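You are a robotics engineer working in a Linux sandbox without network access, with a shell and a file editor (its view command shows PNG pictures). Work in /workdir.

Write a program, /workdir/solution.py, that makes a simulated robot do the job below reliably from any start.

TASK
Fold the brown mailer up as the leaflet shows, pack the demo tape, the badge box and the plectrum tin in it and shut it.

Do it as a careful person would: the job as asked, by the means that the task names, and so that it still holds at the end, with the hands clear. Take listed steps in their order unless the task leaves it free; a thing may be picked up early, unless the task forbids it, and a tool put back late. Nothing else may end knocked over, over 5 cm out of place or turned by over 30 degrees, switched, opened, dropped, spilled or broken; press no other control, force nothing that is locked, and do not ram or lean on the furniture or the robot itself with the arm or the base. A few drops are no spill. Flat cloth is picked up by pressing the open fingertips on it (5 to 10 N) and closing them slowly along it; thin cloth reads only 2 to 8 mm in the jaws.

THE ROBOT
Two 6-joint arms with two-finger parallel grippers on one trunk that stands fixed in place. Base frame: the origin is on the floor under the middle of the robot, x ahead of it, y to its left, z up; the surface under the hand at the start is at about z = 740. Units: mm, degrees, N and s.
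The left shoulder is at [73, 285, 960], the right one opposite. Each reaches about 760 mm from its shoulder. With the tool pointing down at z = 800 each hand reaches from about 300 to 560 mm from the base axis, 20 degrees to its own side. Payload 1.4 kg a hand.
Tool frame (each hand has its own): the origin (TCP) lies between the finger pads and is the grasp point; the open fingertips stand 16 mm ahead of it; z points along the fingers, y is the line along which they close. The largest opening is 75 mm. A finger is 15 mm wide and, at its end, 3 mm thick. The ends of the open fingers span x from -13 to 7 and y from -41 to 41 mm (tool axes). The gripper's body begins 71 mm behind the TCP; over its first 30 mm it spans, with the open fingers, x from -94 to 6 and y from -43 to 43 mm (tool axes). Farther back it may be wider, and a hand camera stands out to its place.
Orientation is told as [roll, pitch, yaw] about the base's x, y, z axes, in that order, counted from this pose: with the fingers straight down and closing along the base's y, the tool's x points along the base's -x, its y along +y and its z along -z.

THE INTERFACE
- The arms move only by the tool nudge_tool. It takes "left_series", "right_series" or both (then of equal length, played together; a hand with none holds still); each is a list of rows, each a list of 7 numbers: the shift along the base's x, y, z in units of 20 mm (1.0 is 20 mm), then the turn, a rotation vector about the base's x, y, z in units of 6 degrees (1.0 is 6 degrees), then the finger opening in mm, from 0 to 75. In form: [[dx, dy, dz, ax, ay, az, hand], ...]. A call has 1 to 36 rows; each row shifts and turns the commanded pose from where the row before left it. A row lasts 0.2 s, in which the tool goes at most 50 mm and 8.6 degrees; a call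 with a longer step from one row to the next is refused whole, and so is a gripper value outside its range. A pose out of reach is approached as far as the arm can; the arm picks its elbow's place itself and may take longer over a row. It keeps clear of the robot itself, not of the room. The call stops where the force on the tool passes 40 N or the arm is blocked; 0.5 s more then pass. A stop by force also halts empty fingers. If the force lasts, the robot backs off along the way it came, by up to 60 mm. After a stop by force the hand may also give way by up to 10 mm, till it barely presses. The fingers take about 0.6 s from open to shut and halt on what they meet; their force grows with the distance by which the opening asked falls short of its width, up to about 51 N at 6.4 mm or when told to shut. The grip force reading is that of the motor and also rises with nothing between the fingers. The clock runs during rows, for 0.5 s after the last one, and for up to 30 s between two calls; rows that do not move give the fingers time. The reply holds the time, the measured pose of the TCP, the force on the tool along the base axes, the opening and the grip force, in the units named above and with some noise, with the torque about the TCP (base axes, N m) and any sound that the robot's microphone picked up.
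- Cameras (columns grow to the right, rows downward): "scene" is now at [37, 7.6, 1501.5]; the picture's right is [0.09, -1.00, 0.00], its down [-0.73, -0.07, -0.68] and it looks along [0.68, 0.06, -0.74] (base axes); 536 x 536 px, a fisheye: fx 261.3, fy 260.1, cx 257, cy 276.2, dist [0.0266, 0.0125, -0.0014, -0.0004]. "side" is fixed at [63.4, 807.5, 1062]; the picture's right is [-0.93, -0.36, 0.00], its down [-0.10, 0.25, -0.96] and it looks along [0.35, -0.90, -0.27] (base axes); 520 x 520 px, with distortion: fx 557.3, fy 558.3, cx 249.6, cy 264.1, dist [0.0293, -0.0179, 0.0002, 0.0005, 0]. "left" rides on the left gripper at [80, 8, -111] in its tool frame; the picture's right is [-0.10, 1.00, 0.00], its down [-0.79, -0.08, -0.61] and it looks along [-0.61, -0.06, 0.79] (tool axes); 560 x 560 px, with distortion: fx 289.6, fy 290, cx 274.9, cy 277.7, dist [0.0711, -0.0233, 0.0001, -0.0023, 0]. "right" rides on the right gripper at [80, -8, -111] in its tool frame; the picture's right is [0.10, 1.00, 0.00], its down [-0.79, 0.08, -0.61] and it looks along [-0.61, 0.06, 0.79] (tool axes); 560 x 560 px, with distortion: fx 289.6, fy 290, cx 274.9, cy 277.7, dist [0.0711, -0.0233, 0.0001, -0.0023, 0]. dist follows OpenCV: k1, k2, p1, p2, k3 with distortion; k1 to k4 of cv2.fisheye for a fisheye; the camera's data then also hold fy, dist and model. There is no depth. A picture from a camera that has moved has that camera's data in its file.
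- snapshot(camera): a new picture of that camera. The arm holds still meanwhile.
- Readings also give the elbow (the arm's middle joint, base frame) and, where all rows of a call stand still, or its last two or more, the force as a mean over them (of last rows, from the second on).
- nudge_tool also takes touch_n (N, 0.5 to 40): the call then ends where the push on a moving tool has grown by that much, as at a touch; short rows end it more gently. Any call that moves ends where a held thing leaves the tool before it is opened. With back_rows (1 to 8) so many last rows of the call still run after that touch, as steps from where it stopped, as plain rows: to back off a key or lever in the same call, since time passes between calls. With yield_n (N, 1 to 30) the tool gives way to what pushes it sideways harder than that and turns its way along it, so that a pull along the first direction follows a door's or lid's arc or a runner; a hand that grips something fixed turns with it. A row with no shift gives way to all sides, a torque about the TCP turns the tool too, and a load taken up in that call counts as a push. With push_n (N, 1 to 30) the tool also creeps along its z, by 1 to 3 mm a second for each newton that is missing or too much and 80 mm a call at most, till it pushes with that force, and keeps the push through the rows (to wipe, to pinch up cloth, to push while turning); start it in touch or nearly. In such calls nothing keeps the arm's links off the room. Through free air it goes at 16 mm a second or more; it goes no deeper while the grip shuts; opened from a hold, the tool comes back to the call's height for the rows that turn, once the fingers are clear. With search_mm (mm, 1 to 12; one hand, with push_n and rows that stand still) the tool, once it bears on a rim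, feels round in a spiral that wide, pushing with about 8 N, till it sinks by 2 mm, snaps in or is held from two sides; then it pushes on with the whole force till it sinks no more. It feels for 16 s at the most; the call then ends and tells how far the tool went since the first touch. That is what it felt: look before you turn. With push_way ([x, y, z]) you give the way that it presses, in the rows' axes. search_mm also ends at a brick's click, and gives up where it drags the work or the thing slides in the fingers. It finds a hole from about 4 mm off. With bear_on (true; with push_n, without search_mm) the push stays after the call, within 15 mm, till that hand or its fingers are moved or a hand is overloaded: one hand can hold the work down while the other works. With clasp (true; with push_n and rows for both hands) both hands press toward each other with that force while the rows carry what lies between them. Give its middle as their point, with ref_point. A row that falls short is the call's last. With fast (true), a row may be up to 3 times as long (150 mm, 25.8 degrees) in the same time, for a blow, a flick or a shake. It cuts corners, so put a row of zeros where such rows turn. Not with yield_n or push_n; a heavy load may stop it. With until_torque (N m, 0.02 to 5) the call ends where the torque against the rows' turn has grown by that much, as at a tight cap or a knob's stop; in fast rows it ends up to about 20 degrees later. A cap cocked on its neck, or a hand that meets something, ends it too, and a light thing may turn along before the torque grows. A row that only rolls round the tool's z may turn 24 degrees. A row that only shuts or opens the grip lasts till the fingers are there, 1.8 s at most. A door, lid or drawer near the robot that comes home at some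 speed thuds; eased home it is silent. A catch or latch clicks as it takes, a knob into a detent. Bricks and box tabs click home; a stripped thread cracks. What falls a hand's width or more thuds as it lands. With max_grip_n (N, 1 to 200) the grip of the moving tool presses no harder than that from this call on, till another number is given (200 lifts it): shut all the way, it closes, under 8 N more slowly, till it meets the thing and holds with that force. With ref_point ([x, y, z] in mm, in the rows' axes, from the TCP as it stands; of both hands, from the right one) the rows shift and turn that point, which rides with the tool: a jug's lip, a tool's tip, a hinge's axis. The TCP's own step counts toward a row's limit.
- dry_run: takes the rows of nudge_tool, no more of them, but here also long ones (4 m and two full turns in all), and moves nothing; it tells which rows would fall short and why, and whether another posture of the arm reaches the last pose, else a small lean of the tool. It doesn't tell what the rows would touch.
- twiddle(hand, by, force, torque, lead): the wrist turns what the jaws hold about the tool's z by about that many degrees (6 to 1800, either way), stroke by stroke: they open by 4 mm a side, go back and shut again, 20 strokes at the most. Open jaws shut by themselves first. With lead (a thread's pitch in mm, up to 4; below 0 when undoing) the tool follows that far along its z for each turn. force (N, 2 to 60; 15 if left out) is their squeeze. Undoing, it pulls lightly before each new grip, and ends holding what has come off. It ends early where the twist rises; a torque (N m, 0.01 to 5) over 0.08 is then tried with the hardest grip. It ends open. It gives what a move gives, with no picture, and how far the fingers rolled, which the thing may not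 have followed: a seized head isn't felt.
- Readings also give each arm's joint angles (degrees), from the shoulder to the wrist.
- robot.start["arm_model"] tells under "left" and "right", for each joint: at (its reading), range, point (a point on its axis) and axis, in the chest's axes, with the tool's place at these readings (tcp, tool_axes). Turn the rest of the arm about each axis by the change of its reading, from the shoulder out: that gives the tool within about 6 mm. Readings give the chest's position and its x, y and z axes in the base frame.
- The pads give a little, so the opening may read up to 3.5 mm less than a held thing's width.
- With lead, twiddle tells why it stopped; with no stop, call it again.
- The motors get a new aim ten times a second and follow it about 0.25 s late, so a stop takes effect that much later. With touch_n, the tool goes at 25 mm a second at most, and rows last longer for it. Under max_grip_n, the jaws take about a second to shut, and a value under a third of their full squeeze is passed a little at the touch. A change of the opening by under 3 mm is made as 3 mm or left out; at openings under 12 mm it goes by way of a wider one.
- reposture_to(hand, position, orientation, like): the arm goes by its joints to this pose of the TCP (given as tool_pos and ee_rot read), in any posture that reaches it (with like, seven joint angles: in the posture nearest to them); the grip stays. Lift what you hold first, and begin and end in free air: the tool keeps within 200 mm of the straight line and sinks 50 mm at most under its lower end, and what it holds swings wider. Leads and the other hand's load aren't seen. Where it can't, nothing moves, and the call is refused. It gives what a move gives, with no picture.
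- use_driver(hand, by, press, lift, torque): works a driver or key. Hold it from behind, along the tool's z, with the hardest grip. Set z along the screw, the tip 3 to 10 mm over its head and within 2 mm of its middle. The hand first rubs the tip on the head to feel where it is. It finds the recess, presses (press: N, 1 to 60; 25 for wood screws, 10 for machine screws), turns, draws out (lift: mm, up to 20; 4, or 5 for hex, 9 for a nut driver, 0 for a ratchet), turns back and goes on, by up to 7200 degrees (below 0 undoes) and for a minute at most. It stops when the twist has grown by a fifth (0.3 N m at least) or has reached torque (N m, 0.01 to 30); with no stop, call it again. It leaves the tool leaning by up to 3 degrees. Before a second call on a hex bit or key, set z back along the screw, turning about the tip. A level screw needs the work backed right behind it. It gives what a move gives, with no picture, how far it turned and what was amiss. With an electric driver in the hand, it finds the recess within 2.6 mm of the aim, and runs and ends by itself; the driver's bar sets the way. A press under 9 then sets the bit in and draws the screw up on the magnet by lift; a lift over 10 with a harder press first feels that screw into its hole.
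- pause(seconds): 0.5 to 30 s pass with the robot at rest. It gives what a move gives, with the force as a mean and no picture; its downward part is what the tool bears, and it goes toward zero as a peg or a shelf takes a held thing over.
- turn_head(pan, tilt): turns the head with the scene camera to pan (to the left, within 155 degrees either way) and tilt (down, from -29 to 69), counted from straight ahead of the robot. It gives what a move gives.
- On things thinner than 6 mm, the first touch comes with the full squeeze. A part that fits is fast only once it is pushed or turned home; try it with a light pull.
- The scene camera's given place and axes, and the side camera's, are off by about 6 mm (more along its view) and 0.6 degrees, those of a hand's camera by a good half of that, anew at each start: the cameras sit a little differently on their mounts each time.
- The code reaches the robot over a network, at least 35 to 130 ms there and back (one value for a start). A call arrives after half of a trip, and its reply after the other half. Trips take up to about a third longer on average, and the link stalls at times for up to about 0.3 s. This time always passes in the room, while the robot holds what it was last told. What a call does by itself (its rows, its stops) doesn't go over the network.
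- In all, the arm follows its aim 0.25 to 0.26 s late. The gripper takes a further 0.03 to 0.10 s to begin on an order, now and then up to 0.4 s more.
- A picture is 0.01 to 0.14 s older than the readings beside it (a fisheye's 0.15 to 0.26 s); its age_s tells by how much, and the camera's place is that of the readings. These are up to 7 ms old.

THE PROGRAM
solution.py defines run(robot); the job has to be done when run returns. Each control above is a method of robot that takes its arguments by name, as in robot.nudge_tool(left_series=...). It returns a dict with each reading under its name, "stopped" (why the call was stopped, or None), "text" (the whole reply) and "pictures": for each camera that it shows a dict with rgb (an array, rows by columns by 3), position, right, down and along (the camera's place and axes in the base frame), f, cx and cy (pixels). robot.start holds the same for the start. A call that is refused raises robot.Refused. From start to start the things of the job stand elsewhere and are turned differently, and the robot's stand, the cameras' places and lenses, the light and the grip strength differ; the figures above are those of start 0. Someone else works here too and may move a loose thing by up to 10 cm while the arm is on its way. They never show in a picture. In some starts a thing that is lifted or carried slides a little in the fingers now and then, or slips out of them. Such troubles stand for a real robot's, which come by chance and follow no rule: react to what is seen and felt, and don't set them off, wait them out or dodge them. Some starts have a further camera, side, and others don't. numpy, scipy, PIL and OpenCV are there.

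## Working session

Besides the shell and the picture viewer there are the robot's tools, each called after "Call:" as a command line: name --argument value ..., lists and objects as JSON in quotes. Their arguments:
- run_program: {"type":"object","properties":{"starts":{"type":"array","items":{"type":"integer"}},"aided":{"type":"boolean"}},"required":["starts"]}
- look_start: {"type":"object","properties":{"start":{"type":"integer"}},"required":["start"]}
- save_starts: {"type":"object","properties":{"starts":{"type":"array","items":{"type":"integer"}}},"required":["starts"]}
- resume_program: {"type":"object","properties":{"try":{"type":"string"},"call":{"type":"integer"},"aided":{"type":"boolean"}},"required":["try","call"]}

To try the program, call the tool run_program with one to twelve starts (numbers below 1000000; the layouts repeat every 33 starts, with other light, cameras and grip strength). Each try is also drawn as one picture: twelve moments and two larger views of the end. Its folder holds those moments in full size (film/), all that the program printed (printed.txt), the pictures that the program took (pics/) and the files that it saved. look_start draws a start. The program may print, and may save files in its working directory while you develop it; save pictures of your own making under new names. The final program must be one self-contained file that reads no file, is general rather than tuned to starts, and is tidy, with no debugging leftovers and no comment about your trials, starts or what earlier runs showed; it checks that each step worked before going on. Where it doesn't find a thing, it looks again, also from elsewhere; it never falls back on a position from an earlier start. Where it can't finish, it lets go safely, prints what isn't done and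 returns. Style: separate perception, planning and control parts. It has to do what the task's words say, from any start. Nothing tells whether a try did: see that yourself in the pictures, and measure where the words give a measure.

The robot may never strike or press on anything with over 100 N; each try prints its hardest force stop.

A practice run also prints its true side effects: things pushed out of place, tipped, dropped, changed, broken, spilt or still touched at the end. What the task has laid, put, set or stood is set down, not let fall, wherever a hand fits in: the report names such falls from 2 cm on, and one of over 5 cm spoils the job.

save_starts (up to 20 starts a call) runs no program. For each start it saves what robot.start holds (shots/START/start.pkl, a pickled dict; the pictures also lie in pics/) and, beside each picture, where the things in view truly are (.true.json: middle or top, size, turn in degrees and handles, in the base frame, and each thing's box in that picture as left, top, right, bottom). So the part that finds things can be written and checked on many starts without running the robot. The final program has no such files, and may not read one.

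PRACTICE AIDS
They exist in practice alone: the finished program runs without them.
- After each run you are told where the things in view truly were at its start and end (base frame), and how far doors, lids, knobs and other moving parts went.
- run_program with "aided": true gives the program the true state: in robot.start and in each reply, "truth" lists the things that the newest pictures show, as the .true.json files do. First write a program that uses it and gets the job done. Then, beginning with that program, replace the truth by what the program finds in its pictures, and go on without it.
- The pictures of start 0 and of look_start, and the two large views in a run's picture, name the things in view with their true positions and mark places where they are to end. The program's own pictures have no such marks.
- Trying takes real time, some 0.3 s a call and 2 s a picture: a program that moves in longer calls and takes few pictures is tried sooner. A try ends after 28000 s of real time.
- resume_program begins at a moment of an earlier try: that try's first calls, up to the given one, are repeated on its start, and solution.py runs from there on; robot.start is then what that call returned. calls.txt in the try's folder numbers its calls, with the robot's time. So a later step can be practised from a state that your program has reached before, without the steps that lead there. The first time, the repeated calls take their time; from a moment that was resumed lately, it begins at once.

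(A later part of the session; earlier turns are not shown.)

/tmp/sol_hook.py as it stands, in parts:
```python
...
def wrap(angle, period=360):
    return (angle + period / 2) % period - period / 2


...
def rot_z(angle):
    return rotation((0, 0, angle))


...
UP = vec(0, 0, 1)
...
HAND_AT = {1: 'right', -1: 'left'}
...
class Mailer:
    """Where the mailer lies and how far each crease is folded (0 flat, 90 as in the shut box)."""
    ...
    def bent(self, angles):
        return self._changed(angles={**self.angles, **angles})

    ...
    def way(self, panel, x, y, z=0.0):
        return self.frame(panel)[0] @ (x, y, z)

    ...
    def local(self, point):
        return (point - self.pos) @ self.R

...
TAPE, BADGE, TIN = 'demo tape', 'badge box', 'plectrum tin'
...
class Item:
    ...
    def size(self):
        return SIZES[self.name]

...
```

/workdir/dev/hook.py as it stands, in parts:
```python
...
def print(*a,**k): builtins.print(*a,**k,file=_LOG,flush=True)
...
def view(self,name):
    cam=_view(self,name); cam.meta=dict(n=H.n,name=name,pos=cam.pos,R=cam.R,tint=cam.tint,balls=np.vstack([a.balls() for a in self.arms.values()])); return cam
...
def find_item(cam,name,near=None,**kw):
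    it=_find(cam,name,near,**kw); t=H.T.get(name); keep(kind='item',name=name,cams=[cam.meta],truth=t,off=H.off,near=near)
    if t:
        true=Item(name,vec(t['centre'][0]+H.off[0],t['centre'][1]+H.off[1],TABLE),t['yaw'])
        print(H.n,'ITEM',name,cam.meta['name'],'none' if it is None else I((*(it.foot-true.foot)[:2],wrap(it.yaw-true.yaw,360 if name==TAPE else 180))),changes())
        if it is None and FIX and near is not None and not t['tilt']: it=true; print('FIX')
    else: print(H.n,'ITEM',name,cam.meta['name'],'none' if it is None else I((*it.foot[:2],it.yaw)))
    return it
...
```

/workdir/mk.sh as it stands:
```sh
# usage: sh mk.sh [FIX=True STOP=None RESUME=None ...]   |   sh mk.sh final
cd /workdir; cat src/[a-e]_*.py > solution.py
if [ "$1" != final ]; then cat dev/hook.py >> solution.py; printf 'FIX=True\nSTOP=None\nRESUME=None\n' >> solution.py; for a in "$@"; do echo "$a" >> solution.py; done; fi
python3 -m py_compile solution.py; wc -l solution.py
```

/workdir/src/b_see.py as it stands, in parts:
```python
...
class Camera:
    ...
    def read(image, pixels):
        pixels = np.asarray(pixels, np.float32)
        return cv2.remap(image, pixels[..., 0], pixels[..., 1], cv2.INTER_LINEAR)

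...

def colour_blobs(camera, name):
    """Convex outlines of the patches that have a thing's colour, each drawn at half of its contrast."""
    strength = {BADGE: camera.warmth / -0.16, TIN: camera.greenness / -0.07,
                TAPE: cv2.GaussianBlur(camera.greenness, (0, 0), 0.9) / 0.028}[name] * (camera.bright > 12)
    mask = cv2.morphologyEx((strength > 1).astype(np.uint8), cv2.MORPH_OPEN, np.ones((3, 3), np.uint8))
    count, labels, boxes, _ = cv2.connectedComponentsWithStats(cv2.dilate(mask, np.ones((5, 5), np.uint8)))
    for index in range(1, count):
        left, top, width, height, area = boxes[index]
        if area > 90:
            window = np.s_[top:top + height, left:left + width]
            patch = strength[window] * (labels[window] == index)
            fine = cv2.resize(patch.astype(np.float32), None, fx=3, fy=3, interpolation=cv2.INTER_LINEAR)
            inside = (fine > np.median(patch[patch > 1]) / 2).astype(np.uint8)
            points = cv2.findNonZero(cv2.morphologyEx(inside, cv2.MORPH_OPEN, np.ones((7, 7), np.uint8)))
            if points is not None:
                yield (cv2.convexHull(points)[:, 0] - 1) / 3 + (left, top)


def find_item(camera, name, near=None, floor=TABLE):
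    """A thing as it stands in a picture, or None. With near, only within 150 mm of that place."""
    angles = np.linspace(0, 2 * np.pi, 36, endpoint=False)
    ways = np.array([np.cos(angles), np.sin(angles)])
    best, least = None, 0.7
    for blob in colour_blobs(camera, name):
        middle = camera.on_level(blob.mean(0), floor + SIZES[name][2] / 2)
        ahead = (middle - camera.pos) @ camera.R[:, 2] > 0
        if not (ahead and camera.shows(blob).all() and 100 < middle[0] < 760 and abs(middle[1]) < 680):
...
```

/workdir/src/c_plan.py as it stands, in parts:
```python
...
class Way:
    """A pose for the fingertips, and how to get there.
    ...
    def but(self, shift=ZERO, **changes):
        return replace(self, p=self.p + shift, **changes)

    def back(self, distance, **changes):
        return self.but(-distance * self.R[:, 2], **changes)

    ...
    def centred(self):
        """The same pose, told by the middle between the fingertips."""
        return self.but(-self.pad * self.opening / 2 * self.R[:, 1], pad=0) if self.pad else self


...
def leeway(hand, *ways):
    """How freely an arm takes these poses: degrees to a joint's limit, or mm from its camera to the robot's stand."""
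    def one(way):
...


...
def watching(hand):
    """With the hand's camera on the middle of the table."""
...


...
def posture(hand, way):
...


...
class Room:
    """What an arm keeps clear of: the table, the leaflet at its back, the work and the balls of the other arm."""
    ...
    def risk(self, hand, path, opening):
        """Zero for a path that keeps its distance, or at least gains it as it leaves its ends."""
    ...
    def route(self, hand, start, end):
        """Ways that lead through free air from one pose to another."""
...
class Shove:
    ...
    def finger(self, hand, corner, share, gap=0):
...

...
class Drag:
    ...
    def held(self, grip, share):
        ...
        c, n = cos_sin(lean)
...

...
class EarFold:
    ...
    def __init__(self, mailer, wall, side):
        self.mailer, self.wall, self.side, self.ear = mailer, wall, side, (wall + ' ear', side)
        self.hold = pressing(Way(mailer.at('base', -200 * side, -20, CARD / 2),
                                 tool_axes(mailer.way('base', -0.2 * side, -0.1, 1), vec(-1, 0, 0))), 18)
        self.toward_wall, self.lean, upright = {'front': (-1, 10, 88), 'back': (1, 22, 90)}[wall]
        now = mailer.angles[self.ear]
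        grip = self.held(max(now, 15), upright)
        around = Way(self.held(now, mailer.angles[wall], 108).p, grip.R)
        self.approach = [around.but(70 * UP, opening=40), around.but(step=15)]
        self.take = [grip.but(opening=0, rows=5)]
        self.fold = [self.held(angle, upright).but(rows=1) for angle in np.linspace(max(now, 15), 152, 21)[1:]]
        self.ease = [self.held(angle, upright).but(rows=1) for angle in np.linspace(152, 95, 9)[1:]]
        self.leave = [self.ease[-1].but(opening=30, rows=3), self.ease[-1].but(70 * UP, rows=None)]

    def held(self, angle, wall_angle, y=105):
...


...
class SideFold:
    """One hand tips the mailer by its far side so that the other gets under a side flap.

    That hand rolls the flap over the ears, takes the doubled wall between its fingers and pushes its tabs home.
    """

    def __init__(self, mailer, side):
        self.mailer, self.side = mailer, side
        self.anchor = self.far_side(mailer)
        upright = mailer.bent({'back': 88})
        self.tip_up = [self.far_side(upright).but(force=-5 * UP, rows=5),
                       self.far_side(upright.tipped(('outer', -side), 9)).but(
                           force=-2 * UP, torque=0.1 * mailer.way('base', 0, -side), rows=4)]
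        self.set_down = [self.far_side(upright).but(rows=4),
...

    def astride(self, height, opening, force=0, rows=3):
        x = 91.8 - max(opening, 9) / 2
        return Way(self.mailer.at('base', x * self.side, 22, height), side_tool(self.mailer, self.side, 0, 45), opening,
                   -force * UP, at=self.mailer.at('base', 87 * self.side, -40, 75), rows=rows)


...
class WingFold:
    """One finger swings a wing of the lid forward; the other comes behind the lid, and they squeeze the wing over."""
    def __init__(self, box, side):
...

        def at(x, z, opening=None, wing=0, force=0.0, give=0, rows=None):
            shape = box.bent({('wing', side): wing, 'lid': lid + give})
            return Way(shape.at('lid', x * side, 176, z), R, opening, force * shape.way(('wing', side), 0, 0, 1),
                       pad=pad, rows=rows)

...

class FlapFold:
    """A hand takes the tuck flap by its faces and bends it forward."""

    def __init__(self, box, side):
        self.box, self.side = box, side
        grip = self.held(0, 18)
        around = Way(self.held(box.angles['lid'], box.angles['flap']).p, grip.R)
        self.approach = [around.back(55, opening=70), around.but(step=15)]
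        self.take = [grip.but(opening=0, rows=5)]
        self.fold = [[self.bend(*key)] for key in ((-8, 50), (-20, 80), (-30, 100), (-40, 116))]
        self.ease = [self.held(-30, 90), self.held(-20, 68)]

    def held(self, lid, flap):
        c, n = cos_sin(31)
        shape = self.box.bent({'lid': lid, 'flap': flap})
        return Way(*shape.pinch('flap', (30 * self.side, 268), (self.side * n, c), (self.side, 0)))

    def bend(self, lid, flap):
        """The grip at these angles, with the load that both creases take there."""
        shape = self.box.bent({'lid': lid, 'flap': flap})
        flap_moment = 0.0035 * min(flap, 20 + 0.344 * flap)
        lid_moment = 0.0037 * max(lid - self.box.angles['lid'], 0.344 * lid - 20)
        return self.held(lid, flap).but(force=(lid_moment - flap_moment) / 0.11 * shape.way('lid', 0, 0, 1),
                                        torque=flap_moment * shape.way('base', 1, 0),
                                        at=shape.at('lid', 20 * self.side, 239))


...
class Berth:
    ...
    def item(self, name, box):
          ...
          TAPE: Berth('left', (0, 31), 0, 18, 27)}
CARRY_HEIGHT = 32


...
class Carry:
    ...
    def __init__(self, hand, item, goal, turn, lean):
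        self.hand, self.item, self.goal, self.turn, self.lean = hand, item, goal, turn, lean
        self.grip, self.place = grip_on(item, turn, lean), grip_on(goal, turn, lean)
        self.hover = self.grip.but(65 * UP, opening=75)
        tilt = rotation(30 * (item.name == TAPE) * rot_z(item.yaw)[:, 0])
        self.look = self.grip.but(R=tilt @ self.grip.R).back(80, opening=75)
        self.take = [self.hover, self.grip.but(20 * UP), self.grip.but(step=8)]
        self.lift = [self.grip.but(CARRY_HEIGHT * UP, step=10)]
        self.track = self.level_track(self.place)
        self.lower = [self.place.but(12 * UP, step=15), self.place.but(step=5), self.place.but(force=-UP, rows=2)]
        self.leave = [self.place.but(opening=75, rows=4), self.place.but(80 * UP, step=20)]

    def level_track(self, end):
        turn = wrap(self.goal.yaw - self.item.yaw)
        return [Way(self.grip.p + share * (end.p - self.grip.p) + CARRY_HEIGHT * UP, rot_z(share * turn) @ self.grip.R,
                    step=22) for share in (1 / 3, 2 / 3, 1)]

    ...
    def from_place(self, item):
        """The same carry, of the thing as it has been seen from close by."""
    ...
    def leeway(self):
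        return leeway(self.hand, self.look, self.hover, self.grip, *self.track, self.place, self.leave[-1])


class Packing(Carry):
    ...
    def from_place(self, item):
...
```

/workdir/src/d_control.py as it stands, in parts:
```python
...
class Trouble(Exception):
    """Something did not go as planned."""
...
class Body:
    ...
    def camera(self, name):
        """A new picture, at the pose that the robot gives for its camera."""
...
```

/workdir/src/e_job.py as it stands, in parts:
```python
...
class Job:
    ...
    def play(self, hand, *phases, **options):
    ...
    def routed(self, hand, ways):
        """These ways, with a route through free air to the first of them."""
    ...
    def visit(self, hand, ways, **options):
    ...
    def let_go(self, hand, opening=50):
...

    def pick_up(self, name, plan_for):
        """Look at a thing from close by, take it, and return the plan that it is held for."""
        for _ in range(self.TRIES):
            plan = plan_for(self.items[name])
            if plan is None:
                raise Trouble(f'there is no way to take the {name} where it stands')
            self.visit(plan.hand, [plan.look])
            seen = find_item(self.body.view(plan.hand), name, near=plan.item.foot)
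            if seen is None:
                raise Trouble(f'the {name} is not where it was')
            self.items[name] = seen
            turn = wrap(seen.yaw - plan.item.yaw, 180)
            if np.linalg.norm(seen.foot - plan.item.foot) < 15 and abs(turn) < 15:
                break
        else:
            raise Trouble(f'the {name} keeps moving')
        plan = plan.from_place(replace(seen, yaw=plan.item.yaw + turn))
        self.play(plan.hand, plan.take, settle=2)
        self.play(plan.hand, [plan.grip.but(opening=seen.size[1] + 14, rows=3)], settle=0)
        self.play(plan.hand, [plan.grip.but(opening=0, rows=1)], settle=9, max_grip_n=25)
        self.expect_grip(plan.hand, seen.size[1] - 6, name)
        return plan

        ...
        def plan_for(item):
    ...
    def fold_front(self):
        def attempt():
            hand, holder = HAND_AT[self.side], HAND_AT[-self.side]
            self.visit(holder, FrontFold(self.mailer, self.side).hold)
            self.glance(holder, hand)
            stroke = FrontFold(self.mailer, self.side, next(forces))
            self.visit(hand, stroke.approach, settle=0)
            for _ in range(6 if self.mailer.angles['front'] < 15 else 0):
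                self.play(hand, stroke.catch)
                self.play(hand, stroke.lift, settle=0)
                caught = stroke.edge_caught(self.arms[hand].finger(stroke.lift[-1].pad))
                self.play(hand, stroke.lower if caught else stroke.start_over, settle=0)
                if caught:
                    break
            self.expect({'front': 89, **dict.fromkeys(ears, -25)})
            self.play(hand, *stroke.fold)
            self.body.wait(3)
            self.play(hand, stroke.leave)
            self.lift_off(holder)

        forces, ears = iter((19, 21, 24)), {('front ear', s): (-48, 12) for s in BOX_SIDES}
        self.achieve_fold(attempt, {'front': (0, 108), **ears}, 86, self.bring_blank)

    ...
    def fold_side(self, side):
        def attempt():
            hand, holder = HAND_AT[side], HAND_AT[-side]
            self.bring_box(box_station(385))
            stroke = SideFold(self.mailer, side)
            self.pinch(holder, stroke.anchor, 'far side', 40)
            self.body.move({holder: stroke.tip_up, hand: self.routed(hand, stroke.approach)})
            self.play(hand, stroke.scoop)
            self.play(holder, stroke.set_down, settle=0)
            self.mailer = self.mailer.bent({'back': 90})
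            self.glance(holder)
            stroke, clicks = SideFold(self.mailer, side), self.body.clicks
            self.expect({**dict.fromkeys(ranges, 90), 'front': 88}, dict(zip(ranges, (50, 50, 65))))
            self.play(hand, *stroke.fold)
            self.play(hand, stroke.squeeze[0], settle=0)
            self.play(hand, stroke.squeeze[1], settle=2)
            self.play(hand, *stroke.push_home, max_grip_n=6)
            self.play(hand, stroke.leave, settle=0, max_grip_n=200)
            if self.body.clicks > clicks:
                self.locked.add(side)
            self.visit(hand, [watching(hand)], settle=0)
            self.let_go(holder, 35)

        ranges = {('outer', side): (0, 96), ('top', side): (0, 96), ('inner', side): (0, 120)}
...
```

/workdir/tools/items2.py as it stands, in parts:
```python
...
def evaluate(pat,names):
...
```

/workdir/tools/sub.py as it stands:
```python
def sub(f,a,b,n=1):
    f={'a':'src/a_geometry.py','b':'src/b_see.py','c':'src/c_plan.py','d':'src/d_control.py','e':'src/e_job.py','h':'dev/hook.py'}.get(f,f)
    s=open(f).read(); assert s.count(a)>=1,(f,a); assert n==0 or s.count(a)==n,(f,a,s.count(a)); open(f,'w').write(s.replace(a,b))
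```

```bash
cd /workdir; cp src/b_see.py tmp/b_see.bak; python3 - <<'E'
exec(open('tools/sub.py').read())
sub('b','''    strength = {BADGE: camera.warmth / -0.16, TIN: camera.greenness / -0.07,
                TAPE: cv2.GaussianBlur(camera.greenness, (0, 0), 0.9) / 0.028}[name] * (camera.bright > 12)
    mask =''','''    if name != TAPE:
        return blobs({BADGE: camera.warmth / -0.16, TIN: camera.greenness / -0.07}[name] * (camera.bright > 12))
    label = cv2.GaussianBlur(camera.greenness, (0, 0), 0.9) * (camera.bright > 12)
    dim = camera.bright < 0.8 * np.percentile(camera.bright, 80)
    return itertools.chain(blobs(label / 0.028), blobs(label * dim / 0.014))


def blobs(strength):
    """Convex outlines of the patches where the strength passes 1, each drawn at half of its contrast."""
    mask =''')
sub('b','''"""Convex outlines of the patches that have a thing's colour, each drawn at half of its contrast."""''','''"""Outlines of the patches that have a thing's colour. The tape's green label may be faint behind its case."""''')
s=open('src/b_see.py').read()
a=s.index('def colour_blobs'); b=s.index('def blobs('); c=s.index('def find_item')
open('src/b_see.py','w').write(s[:a]+s[b:c]+s[a:b]+s[c:])
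E
cat > tmp/t.py <<'E'
exec(open('/workdir/tools/items2.py').read())
t0=time.time();evaluate('07[037]*',[TAPE]);print(time.time()-t0)
E
python3 tmp/t.py; python3 tools/items.py 077_start2 125 375 134; ls tools
```

```text
none 073_start31 93 ('demo tape', False) [551.0, 330.0, 748.0]
none 073_start31 97 ('demo tape', False) [551.0, 330.0, 748.0]
('demo tape', False) 33 mean [-1.08 -0.17 -0.2 ] sd [1.38 2.06 0.65] max [4.42 3.81 1.13]
('demo tape', True) 38 mean [-3.21 -0.77  0.64] sd [1.55 5.28 1.9 ] max [ 7.21 18.    5.28]
4.424342155456543
Item(name='demo tape', foot=array([290.2 , 232.21, 740.  ]), yaw=np.float64(307.83377715429225)) [292.0, 231.0, 775.0]
Item(name='demo tape', foot=array([317.97, 371.47, 740.  ]), yaw=np.float64(311.9806485594728)) [321.0, 368.0, 775.0]
Item(name='demo tape', foot=array([335.77, 467.4 , 740.  ]), yaw=np.float64(-46.07038894971391)) [335.0, 467.0, 775.0]
chk.py
common.py
fake.py
items.py
items2.py
kin0.py
lib.py
mont.py
ortho.py
rolls.py
sub.py
summ.py
```

View /workdir/tmp/m.png

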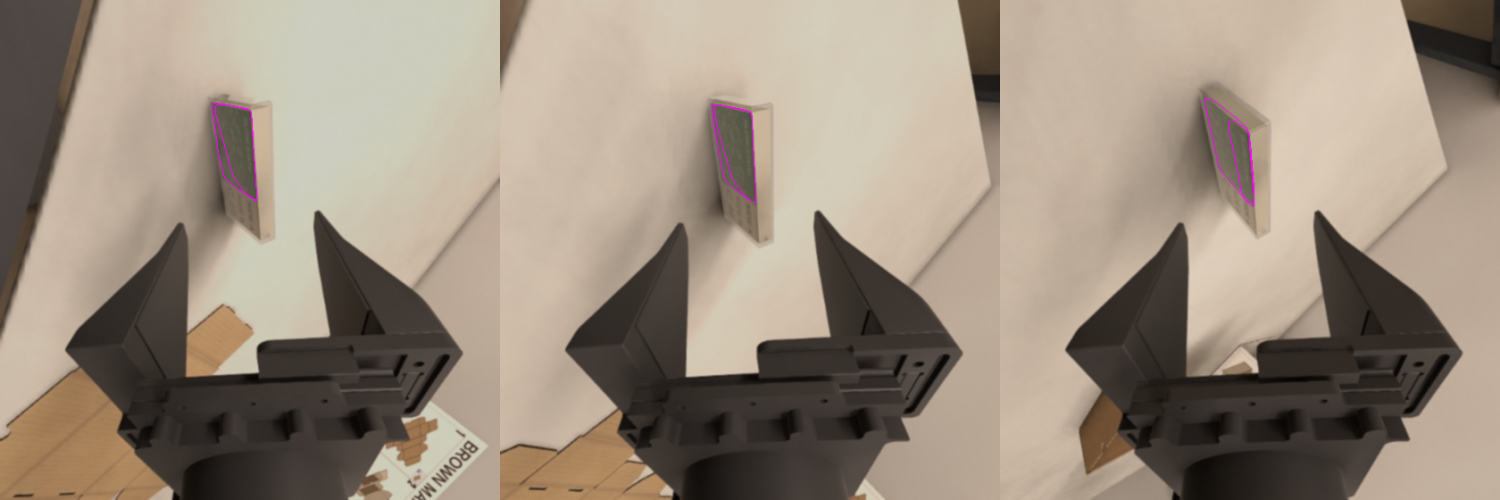

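```bash
cd /workdir; python3 - <<'E'
exec(open('tools/sub.py').read())
# wings
s=open('src/c_plan.py').read()
a=s.index("        def at(x, z, opening=None, wing=0"); b=s.index("class FlapFold")
s=s[:a]+'''        def at(x, z, opening=62, wing=0, force=0.0, give=0, rows=None):
            shape = box.bent({('wing', side): wing, 'lid': lid + give})
            return Way(shape.at('lid', x * side, 186, z), R, opening, force * shape.way(('wing', side), 0, 0, 1),
                       pad=pad, rows=rows)

        if box.angles['wing', side] < 35:
            self.approach = [at(172, -15), at(126, -12)]
            swing = [at(126, 0, 62, 0, 0.5, 0, 2), at(122, 20, 62, 25, 1.5, 12, 3), at(111, 35, 62, 50, 2.5, 14, 3),
                     at(95, 40, 62, 70, 3, 10, 2), at(79, 39, 62, 88, 3.5, 4, 2)]
        else:
            self.approach = [at(172, 34), at(130, 34)]
            swing = [at(79, 36, 62, 88, 1, rows=5)]
        self.fold = [swing, [at(60, 31, 42, 120, 4, rows=4)], [at(52, 17, 21, 150, 3, rows=4)],
                     [at(52, 7, 10, 165, 1.5, rows=3)]]
        self.leave = [at(60, 31, 42, 120, 1, rows=4), at(80, 40, rows=3), at(110, 40), at(172, 40)]


'''+s[b:]
open('src/c_plan.py','w').write(s)
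# ears
sub('c',"self.take = [grip.but(opening=0, rows=5)]\n        self.fold = [self.held(angle, upright)","self.take = [grip.but(rows=4), grip.but(opening=16, rows=2), grip.but(opening=0, rows=2)]\n        self.fold = [self.held(angle, upright)")
sub('e',"{'front': (0, 108), **ears}, 86,","{'front': (0, 108), **ears}, 80,")
# carrying
sub('c',"CARRY_HEIGHT = 32\n","")
sub('c',"""        self.look = self.grip.but(R=tilt @ self.grip.R).back(80, opening=75)
        self.take = [self.hover, self.grip.but(20 * UP), self.grip.but(step=8)]
        self.lift = [self.grip.but(CARRY_HEIGHT * UP, step=10)]""","""        self.looks = [self.grip.but(R=tilt @ self.grip.R, opening=75).back(distance) for distance in (85, 42)]
        self.take = [self.grip.but(30 * UP, step=15), self.grip.but(step=8)]
        self.height, self.pace = (16, 14) if item.name == TAPE else (32, 22)
        self.lift = [self.grip.but(self.height * UP, step=10)]""")
sub('c',"        self.hover = self.grip.but(65 * UP, opening=75)\n","")
sub('c',"""+ CARRY_HEIGHT * UP, rot_z(share * turn) @ self.grip.R,
                    step=22)""","""+ self.height * UP, rot_z(share * turn) @ self.grip.R,
                    step=self.pace)""")
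sub('c',"leeway(self.hand, self.look, self.hover, self.grip,","leeway(self.hand, *self.looks, *self.take,")
s=open('src/e_job.py').read()
a=s.index("    def pick_up("); b=s.index("        self.play(plan.hand, [plan.grip.but(opening=seen")
s=s[:a]+'''    def close_in(self, plan):
        """Look at a thing from ever closer. Returns the plan for where it truly stands, or None if it has moved."""
        name = plan.item.name
        for stage in range(len(plan.looks)):
            self.play(plan.hand, [plan.looks[stage]] if stage else self.routed(plan.hand, plan.looks[:1]))
            seen = find_item(self.body.view(plan.hand), name, near=plan.item.foot)
            if seen is None:
                raise Trouble(f'the {name} is not where it was')
            self.items[name], turn = seen, wrap(seen.yaw - plan.item.yaw, 180)
            if np.linalg.norm(seen.foot - plan.item.foot) > 15 or abs(turn) > 15:
                self.play(plan.hand, plan.looks[:1], settle=0)
                return None
            plan = plan.from_place(replace(seen, yaw=plan.item.yaw + turn))
        return plan

    def pick_up(self, name, plan_for):
        """Take a thing, and return the plan that it is held for."""
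        for _ in range(self.TRIES):
            plan = plan_for(self.items[name])
            if plan is None:
                raise Trouble(f'there is no way to take the {name} where it stands')
            if plan := self.close_in(plan):
                break
        else:
            raise Trouble(f'the {name} keeps moving')
        self.play(plan.hand, plan.take, settle=2)
        if self.arms[plan.hand].finger()[2] > plan.grip.p[2] + 8:
            raise Trouble(f'the fingers have landed on the {name}')
'''+s[b:]
s=s.replace("opening=seen.size[1] + 14","opening=plan.item.size[1] + 14").replace("seen.size[1] - 6","plan.item.size[1] - 6")
open('src/e_job.py','w').write(s)
# side walls
sub('e',"""            self.play(hand, stroke.squeeze[0], settle=0)
""","""            if not stroke.dipped(self.arms[hand].finger(stroke.pad)):
                raise Trouble('the inner wall does not go into the box')
            self.play(hand, stroke.squeeze[0], settle=0)
""")
sub('e',"""            self.play(hand, stroke.leave, settle=0, max_grip_n=200)
            if self.body.clicks > clicks:
                self.locked.add(side)
            self.visit(hand, [watching(hand)], settle=0)
            self.let_go(holder, 35)
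""","""            if self.body.clicks == clicks:
                self.play(hand, stroke.push_home[0])
                self.let_go(holder, 35)
                self.play(hand, *stroke.push_home[1:])
            if self.body.clicks > clicks:
                self.locked.add(side)
            self.play(hand, stroke.leave, settle=0, max_grip_n=200)
            self.visit(hand, [watching(hand)], settle=0)
            if self.arms[holder].width < 20:
                self.let_go(holder, 35)
""")
sub('e',"self.mailer = self.mailer.bent({'back': 90})","self.mailer = self.mailer.bent({'back': 88})")
sub('c',"""    def astride(self, height""","""    def dipped(self, pad):
        \"\"\"Whether the finger on the inner wall, which now is at this place, has got into the box.\"\"\"
        return self.mailer.local(pad)[2] < 58

    def astride(self, height""")
sub('c','''    That hand rolls the flap over the ears, takes the doubled wall between its fingers and pushes its tabs home.
''','''    That hand rolls the flap over the ears, takes the doubled wall between its fingers and pushes its tabs home.
    The first hand keeps the back wall just short of upright: leaning in, it would bar the flap's way.
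''')
E
cat tools/chk.py | head -30; sh mk.sh; python3 tools/fake.py 99 0 4 1 9 2>&1 | tail -12
```

```text
exec(open('/workdir/tools/common.py').read()); exec(open('/workdir/dev/geo.py').read())
from scipy.spatial import cKDTree
np.set_printoptions(precision=0,suppress=True,linewidth=200)
TIP=V(0,0,16)
def _box(lo,hi,d=7):
    ax=[np.linspace(a,b,int((b-a)/d)+2) for a,b in zip(lo,hi)]; G=np.stack(np.meshgrid(*ax,indexing='ij'),-1).reshape(-1,3)
    return G[(np.isclose(G,lo)|np.isclose(G,hi)).any(1)]
def _cyl(a,b,r,d=10):
    a,b=V(*a),V(*b); z=unit(b-a); x=unit(np.cross(z,[.3,.5,.8])); y=np.cross(z,x)
    t=np.linspace(0,2*np.pi,int(6.3*r/d)+1); ring=r*(np.outer(np.cos(t),x)+np.outer(np.sin(t),y))
    return np.concatenate([a+(b-a)*u+ring for u in np.linspace(0,1,int(np.linalg.norm(b-a)/d)+2)]+[a+ring/2,b+ring/2])
_F=[]
for z in np.arange(16,-59,-3.):
    x0=np.interp(-z,[-16,28,42,48],[-6,-50,-75,-95]); t=3+(16-z)*21/66
    for x in np.linspace(x0,6,int((6-x0)/4)+2): _F+=[(x,0,z),(x,t*np.interp(x,[-95,-40,6],[.5,1,1]),z)]
_F=np.array(_F)
_B=np.concatenate([_box((-97,-47,-85),(8,47,-58)),_box((-94,-20,-112),(-72,20,-85)),_cyl((-44,0,-85),(-44,0,-195),30)])
_C=np.concatenate([_box((73,-20,-137),(103,20,-107)),_cyl((-14,0,-124),(75,0,-124),7,6)])
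def cloud(h,p,R,w=0,t=TIP):
    p=p-R@t; q=ik(h,p,R)
    out={'fing':np.r_[_F+[0,w/2,0],_F*[1,-1,1]-[0,w/2,0]]@R.T+p,'body':_B@R.T+p,'cam':_C@R.T+p}
    if q is not None:
        P=fk(h,q,True)[2]; a=Rz(-SG[h]*q[0])@Ry(q[1]+q[2]+q[3])@[-1,0,0]
        out['wrist']=np.r_[_cyl(P[3]+35*a,P[3]+100*a,35),_cyl(P[2],P[3],35)]; out['arm']=_cyl(P[1],P[2],42,16)
    return out,q
def pdist(m,k,P):
    R,p=m.frame(k); L=(P-p)@R; poly=np.array(PANELS[k][3],float); a=poly; e=np.roll(poly,-1,0)-a
    d=L[:,None,:2]-a; u=np.clip((d*e).sum(-1)/(e*e).sum(-1),0,1); dist=np.linalg.norm(d-u[...,None]*e,axis=-1).min(1)
    cr=((a[:,1]>L[:,None,1])!=((a+e)[:,1]>L[:,None,1]))&(L[:,None,0]<a[:,0]+e[:,0]*d[...,1]/(e[:,1]+1e-12))
    dist[cr.sum(1)%2==1]=0
2317 solution.py
start 0 716 
   ('leeway left', 'fold_wing', 'attempt:440') 2
start 4 737 
   ('leeway left', 'fold_wing', 'attempt:440') 1
start 1 732 
   ('leeway left', 'fold_wing', 'attempt:440') 2
start 9 736 
   ('leeway left', 'fold_wing', 'attempt:440') 2
```

```bash
cd /workdir; cat > tmp/t.py <<'E'
exec(open('/workdir/tools/lib.py').read())
np.set_printoptions(precision=0)
for lid in (-21,-15,-5):
  box=Mailer(425,0,-90,{'back':90,'front':90,'lid':lid}); w=WingFold(box,-1)
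  for way in w.approach+sum(w.fold,[])+w.leave:
    if lid==-15 or leeway('left',way)<6: print(lid,box.local(way.p),posture('left',way.centred()),round(leeway('left',way)))
E
python3 tmp/t.py; cat tools/fake.py | head -40
```

```text
-15 [-172.   86.  124.] [ -3.  61.  52.  77.  22. -98.] 11
-15 [-126.   83.  124.] [  3.  55.  63.  58.  22. -83.] 20
-15 [-126.   71.  128.] [  3.  52.  69.  56.  22. -83.] 20
-15 [-122.   39.  130.] [  3.  44.  83.  48.  22. -81.] 20
-15 [-111.   22.  130.] [  5.  40.  91.  41.  22. -77.] 20
-15 [-95.  22. 133.] [  7.  38.  92.  35.  23. -71.] 21
-15 [-79.  29. 136.] [  9.  39.  91.  32.  23. -67.] 21
-15 [-60.  41. 136.] [ 11.  39.  91.  26.  24. -61.] 22
-15 [-52.  55. 132.] [ 12.  40.  91.  24.  25. -59.] 23
-15 [-52.  64. 129.] [ 12.  41.  89.  24.  24. -59.] 22
-15 [-60.  41. 136.] [ 11.  39.  91.  26.  24. -61.] 22
-15 [-80.  32. 138.] [  9.  39.  89.  33.  23. -67.] 21
-15 [-110.   32.  138.] [  5.  41.  86.  44.  22. -77.] 20
-15 [-172.   32.  138.] [ -3.  46.  77.  68.  22. -99.] 19
exec(open('/workdir/tools/lib.py').read())
import inspect,collections
def truth_of(k):
    T={}
    for f in glob.glob(f'/workdir/shots/{k}/pics/*.true.json'):
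        j=json.load(open(f)); T.update({t['name']:t for t in (j if isinstance(j,list) else j['things'])})
    return T
def where():
    return '/'.join('%s:%d'%(f.function,f.lineno) for f in inspect.stack(0)[::-1] if f.filename.endswith('e_job.py') and f.function not in ('achieve','play','visit','routed','run','<lambda>','<dictcomp>','achieve_fold','prepared_attempt'))
NOTES=collections.OrderedDict()
def note(kind,v):
    k=(kind,where().split('/',1)[0].split(':')[0],where().split('/')[-1]); NOTES[k]=min(NOTES.get(k,1e9),v)
class Fake:
    class Refused(Exception): pass
    def __init__(s,k):
        s.start=pickle.load(open(f'/workdir/shots/{k}/start.pkl','rb')); s.pose={h:pose_of(s.start,h) for h in SIDE}; s.w=dict.fromkeys(SIDE,75); s.t=0; s.n=0
    def reply(s):
        r=dict(stopped=None,text='click'); s.n+=1
        for h,(p,R) in s.pose.items():
            r[h+'_tool_pos']=p; r[h+'_ee_rot']=Rotation.from_matrix(R@TOOL_DOWN.T).as_euler('xyz',degrees=True); r[h+'_width']=s.w[h] if s.w[h]>0 else 50
        return r
    def nudge_tool(s,**k):
        for h in SIDE:
            rows=k.get(h+'_series',[]); assert len(rows)<=36
            for r in rows:
                r=np.array(r); assert np.linalg.norm(r[:3])<=2.5 and np.linalg.norm(r[3:6])*6<=8.6
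                p,R=s.pose[h]; s.pose[h]=p,R=p+20*r[:3],rotation(6*r[3:6])@R; s.w[h]=r[6]
                m=leeway(h,Way(p+R@TIP,R))
                if m<2: note('leeway '+h,m)
        g=(cdist(*(B[:,:3] for B in [arm_balls(h,inverse(h,*s.pose[h],True),s.w[h]) for h in SIDE]))-arm_balls('left',np.zeros(6),0)[:,3][None]-arm_balls('left',np.zeros(6),0)[:,3][:,None]).min()
        if g<10: note('arms',g)
        s.t+=.6+.2*max(len(k.get(h+'_series',[])) for h in SIDE); return s.reply()
    def pause(s,seconds): s.t+=seconds; return s.reply()
    def turn_head(s,**k): return s.reply()
_route=Room.route
def route(self,hand,start,end):
    path=_route(self,hand,start,end); r=self.risk(hand,[start,*path],max(start.opening,end.opening or 0))
    if r>5: note('risk '+hand,-r)
    return path
Room.route=route
```

```bash
cd /workdir; sed -n 440p src/e_job.py; cat > tmp/t.py <<'E'
exec(open('/workdir/tools/lib.py').read())
np.set_printoptions(precision=0)
for lid in (-21,-15,-5):
 for s in (-1,1):
  h=HAND_AT[s]; box=Mailer(425,0,-90,{'back':90,'front':90,'lid':lid,'outer':90}); w=WingFold(box,s)
  box=box.bent({(k,t):90 for k in ('outer','top','inner','front ear','back ear') for t in (1,-1)})
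  room=Room([box],[],np.array([[0,0,0,1.]])); st=watching(h).but(opening=30); path=room.route(h,st,w.approach[0])
  print(lid,h,len(path),round(min(leeway(h,p) for p in path)),round(room.risk(h,[st,*path],62)),posture(h,min(path,key=lambda p:leeway(h,p))))
E
python3 tmp/t.py
```

```text
                self.visit(HAND_AT[side], stroke.approach)
-21 left 13 5 4 [-11.  30.  81.  83.  39. -26.]
-21 right 13 5 4 [-11.  30.  81.  83.  39. -26.]
-15 left 13 4 4 [-11.  30.  81.  84.  39. -26.]
-15 right 13 4 4 [-11.  30.  81.  84.  39. -26.]
-5 left 13 5 0 [-11.  30.  81.  83.  39. -26.]
-5 right 13 5 0 [-11.  30.  81.  83.  39. -26.]
```

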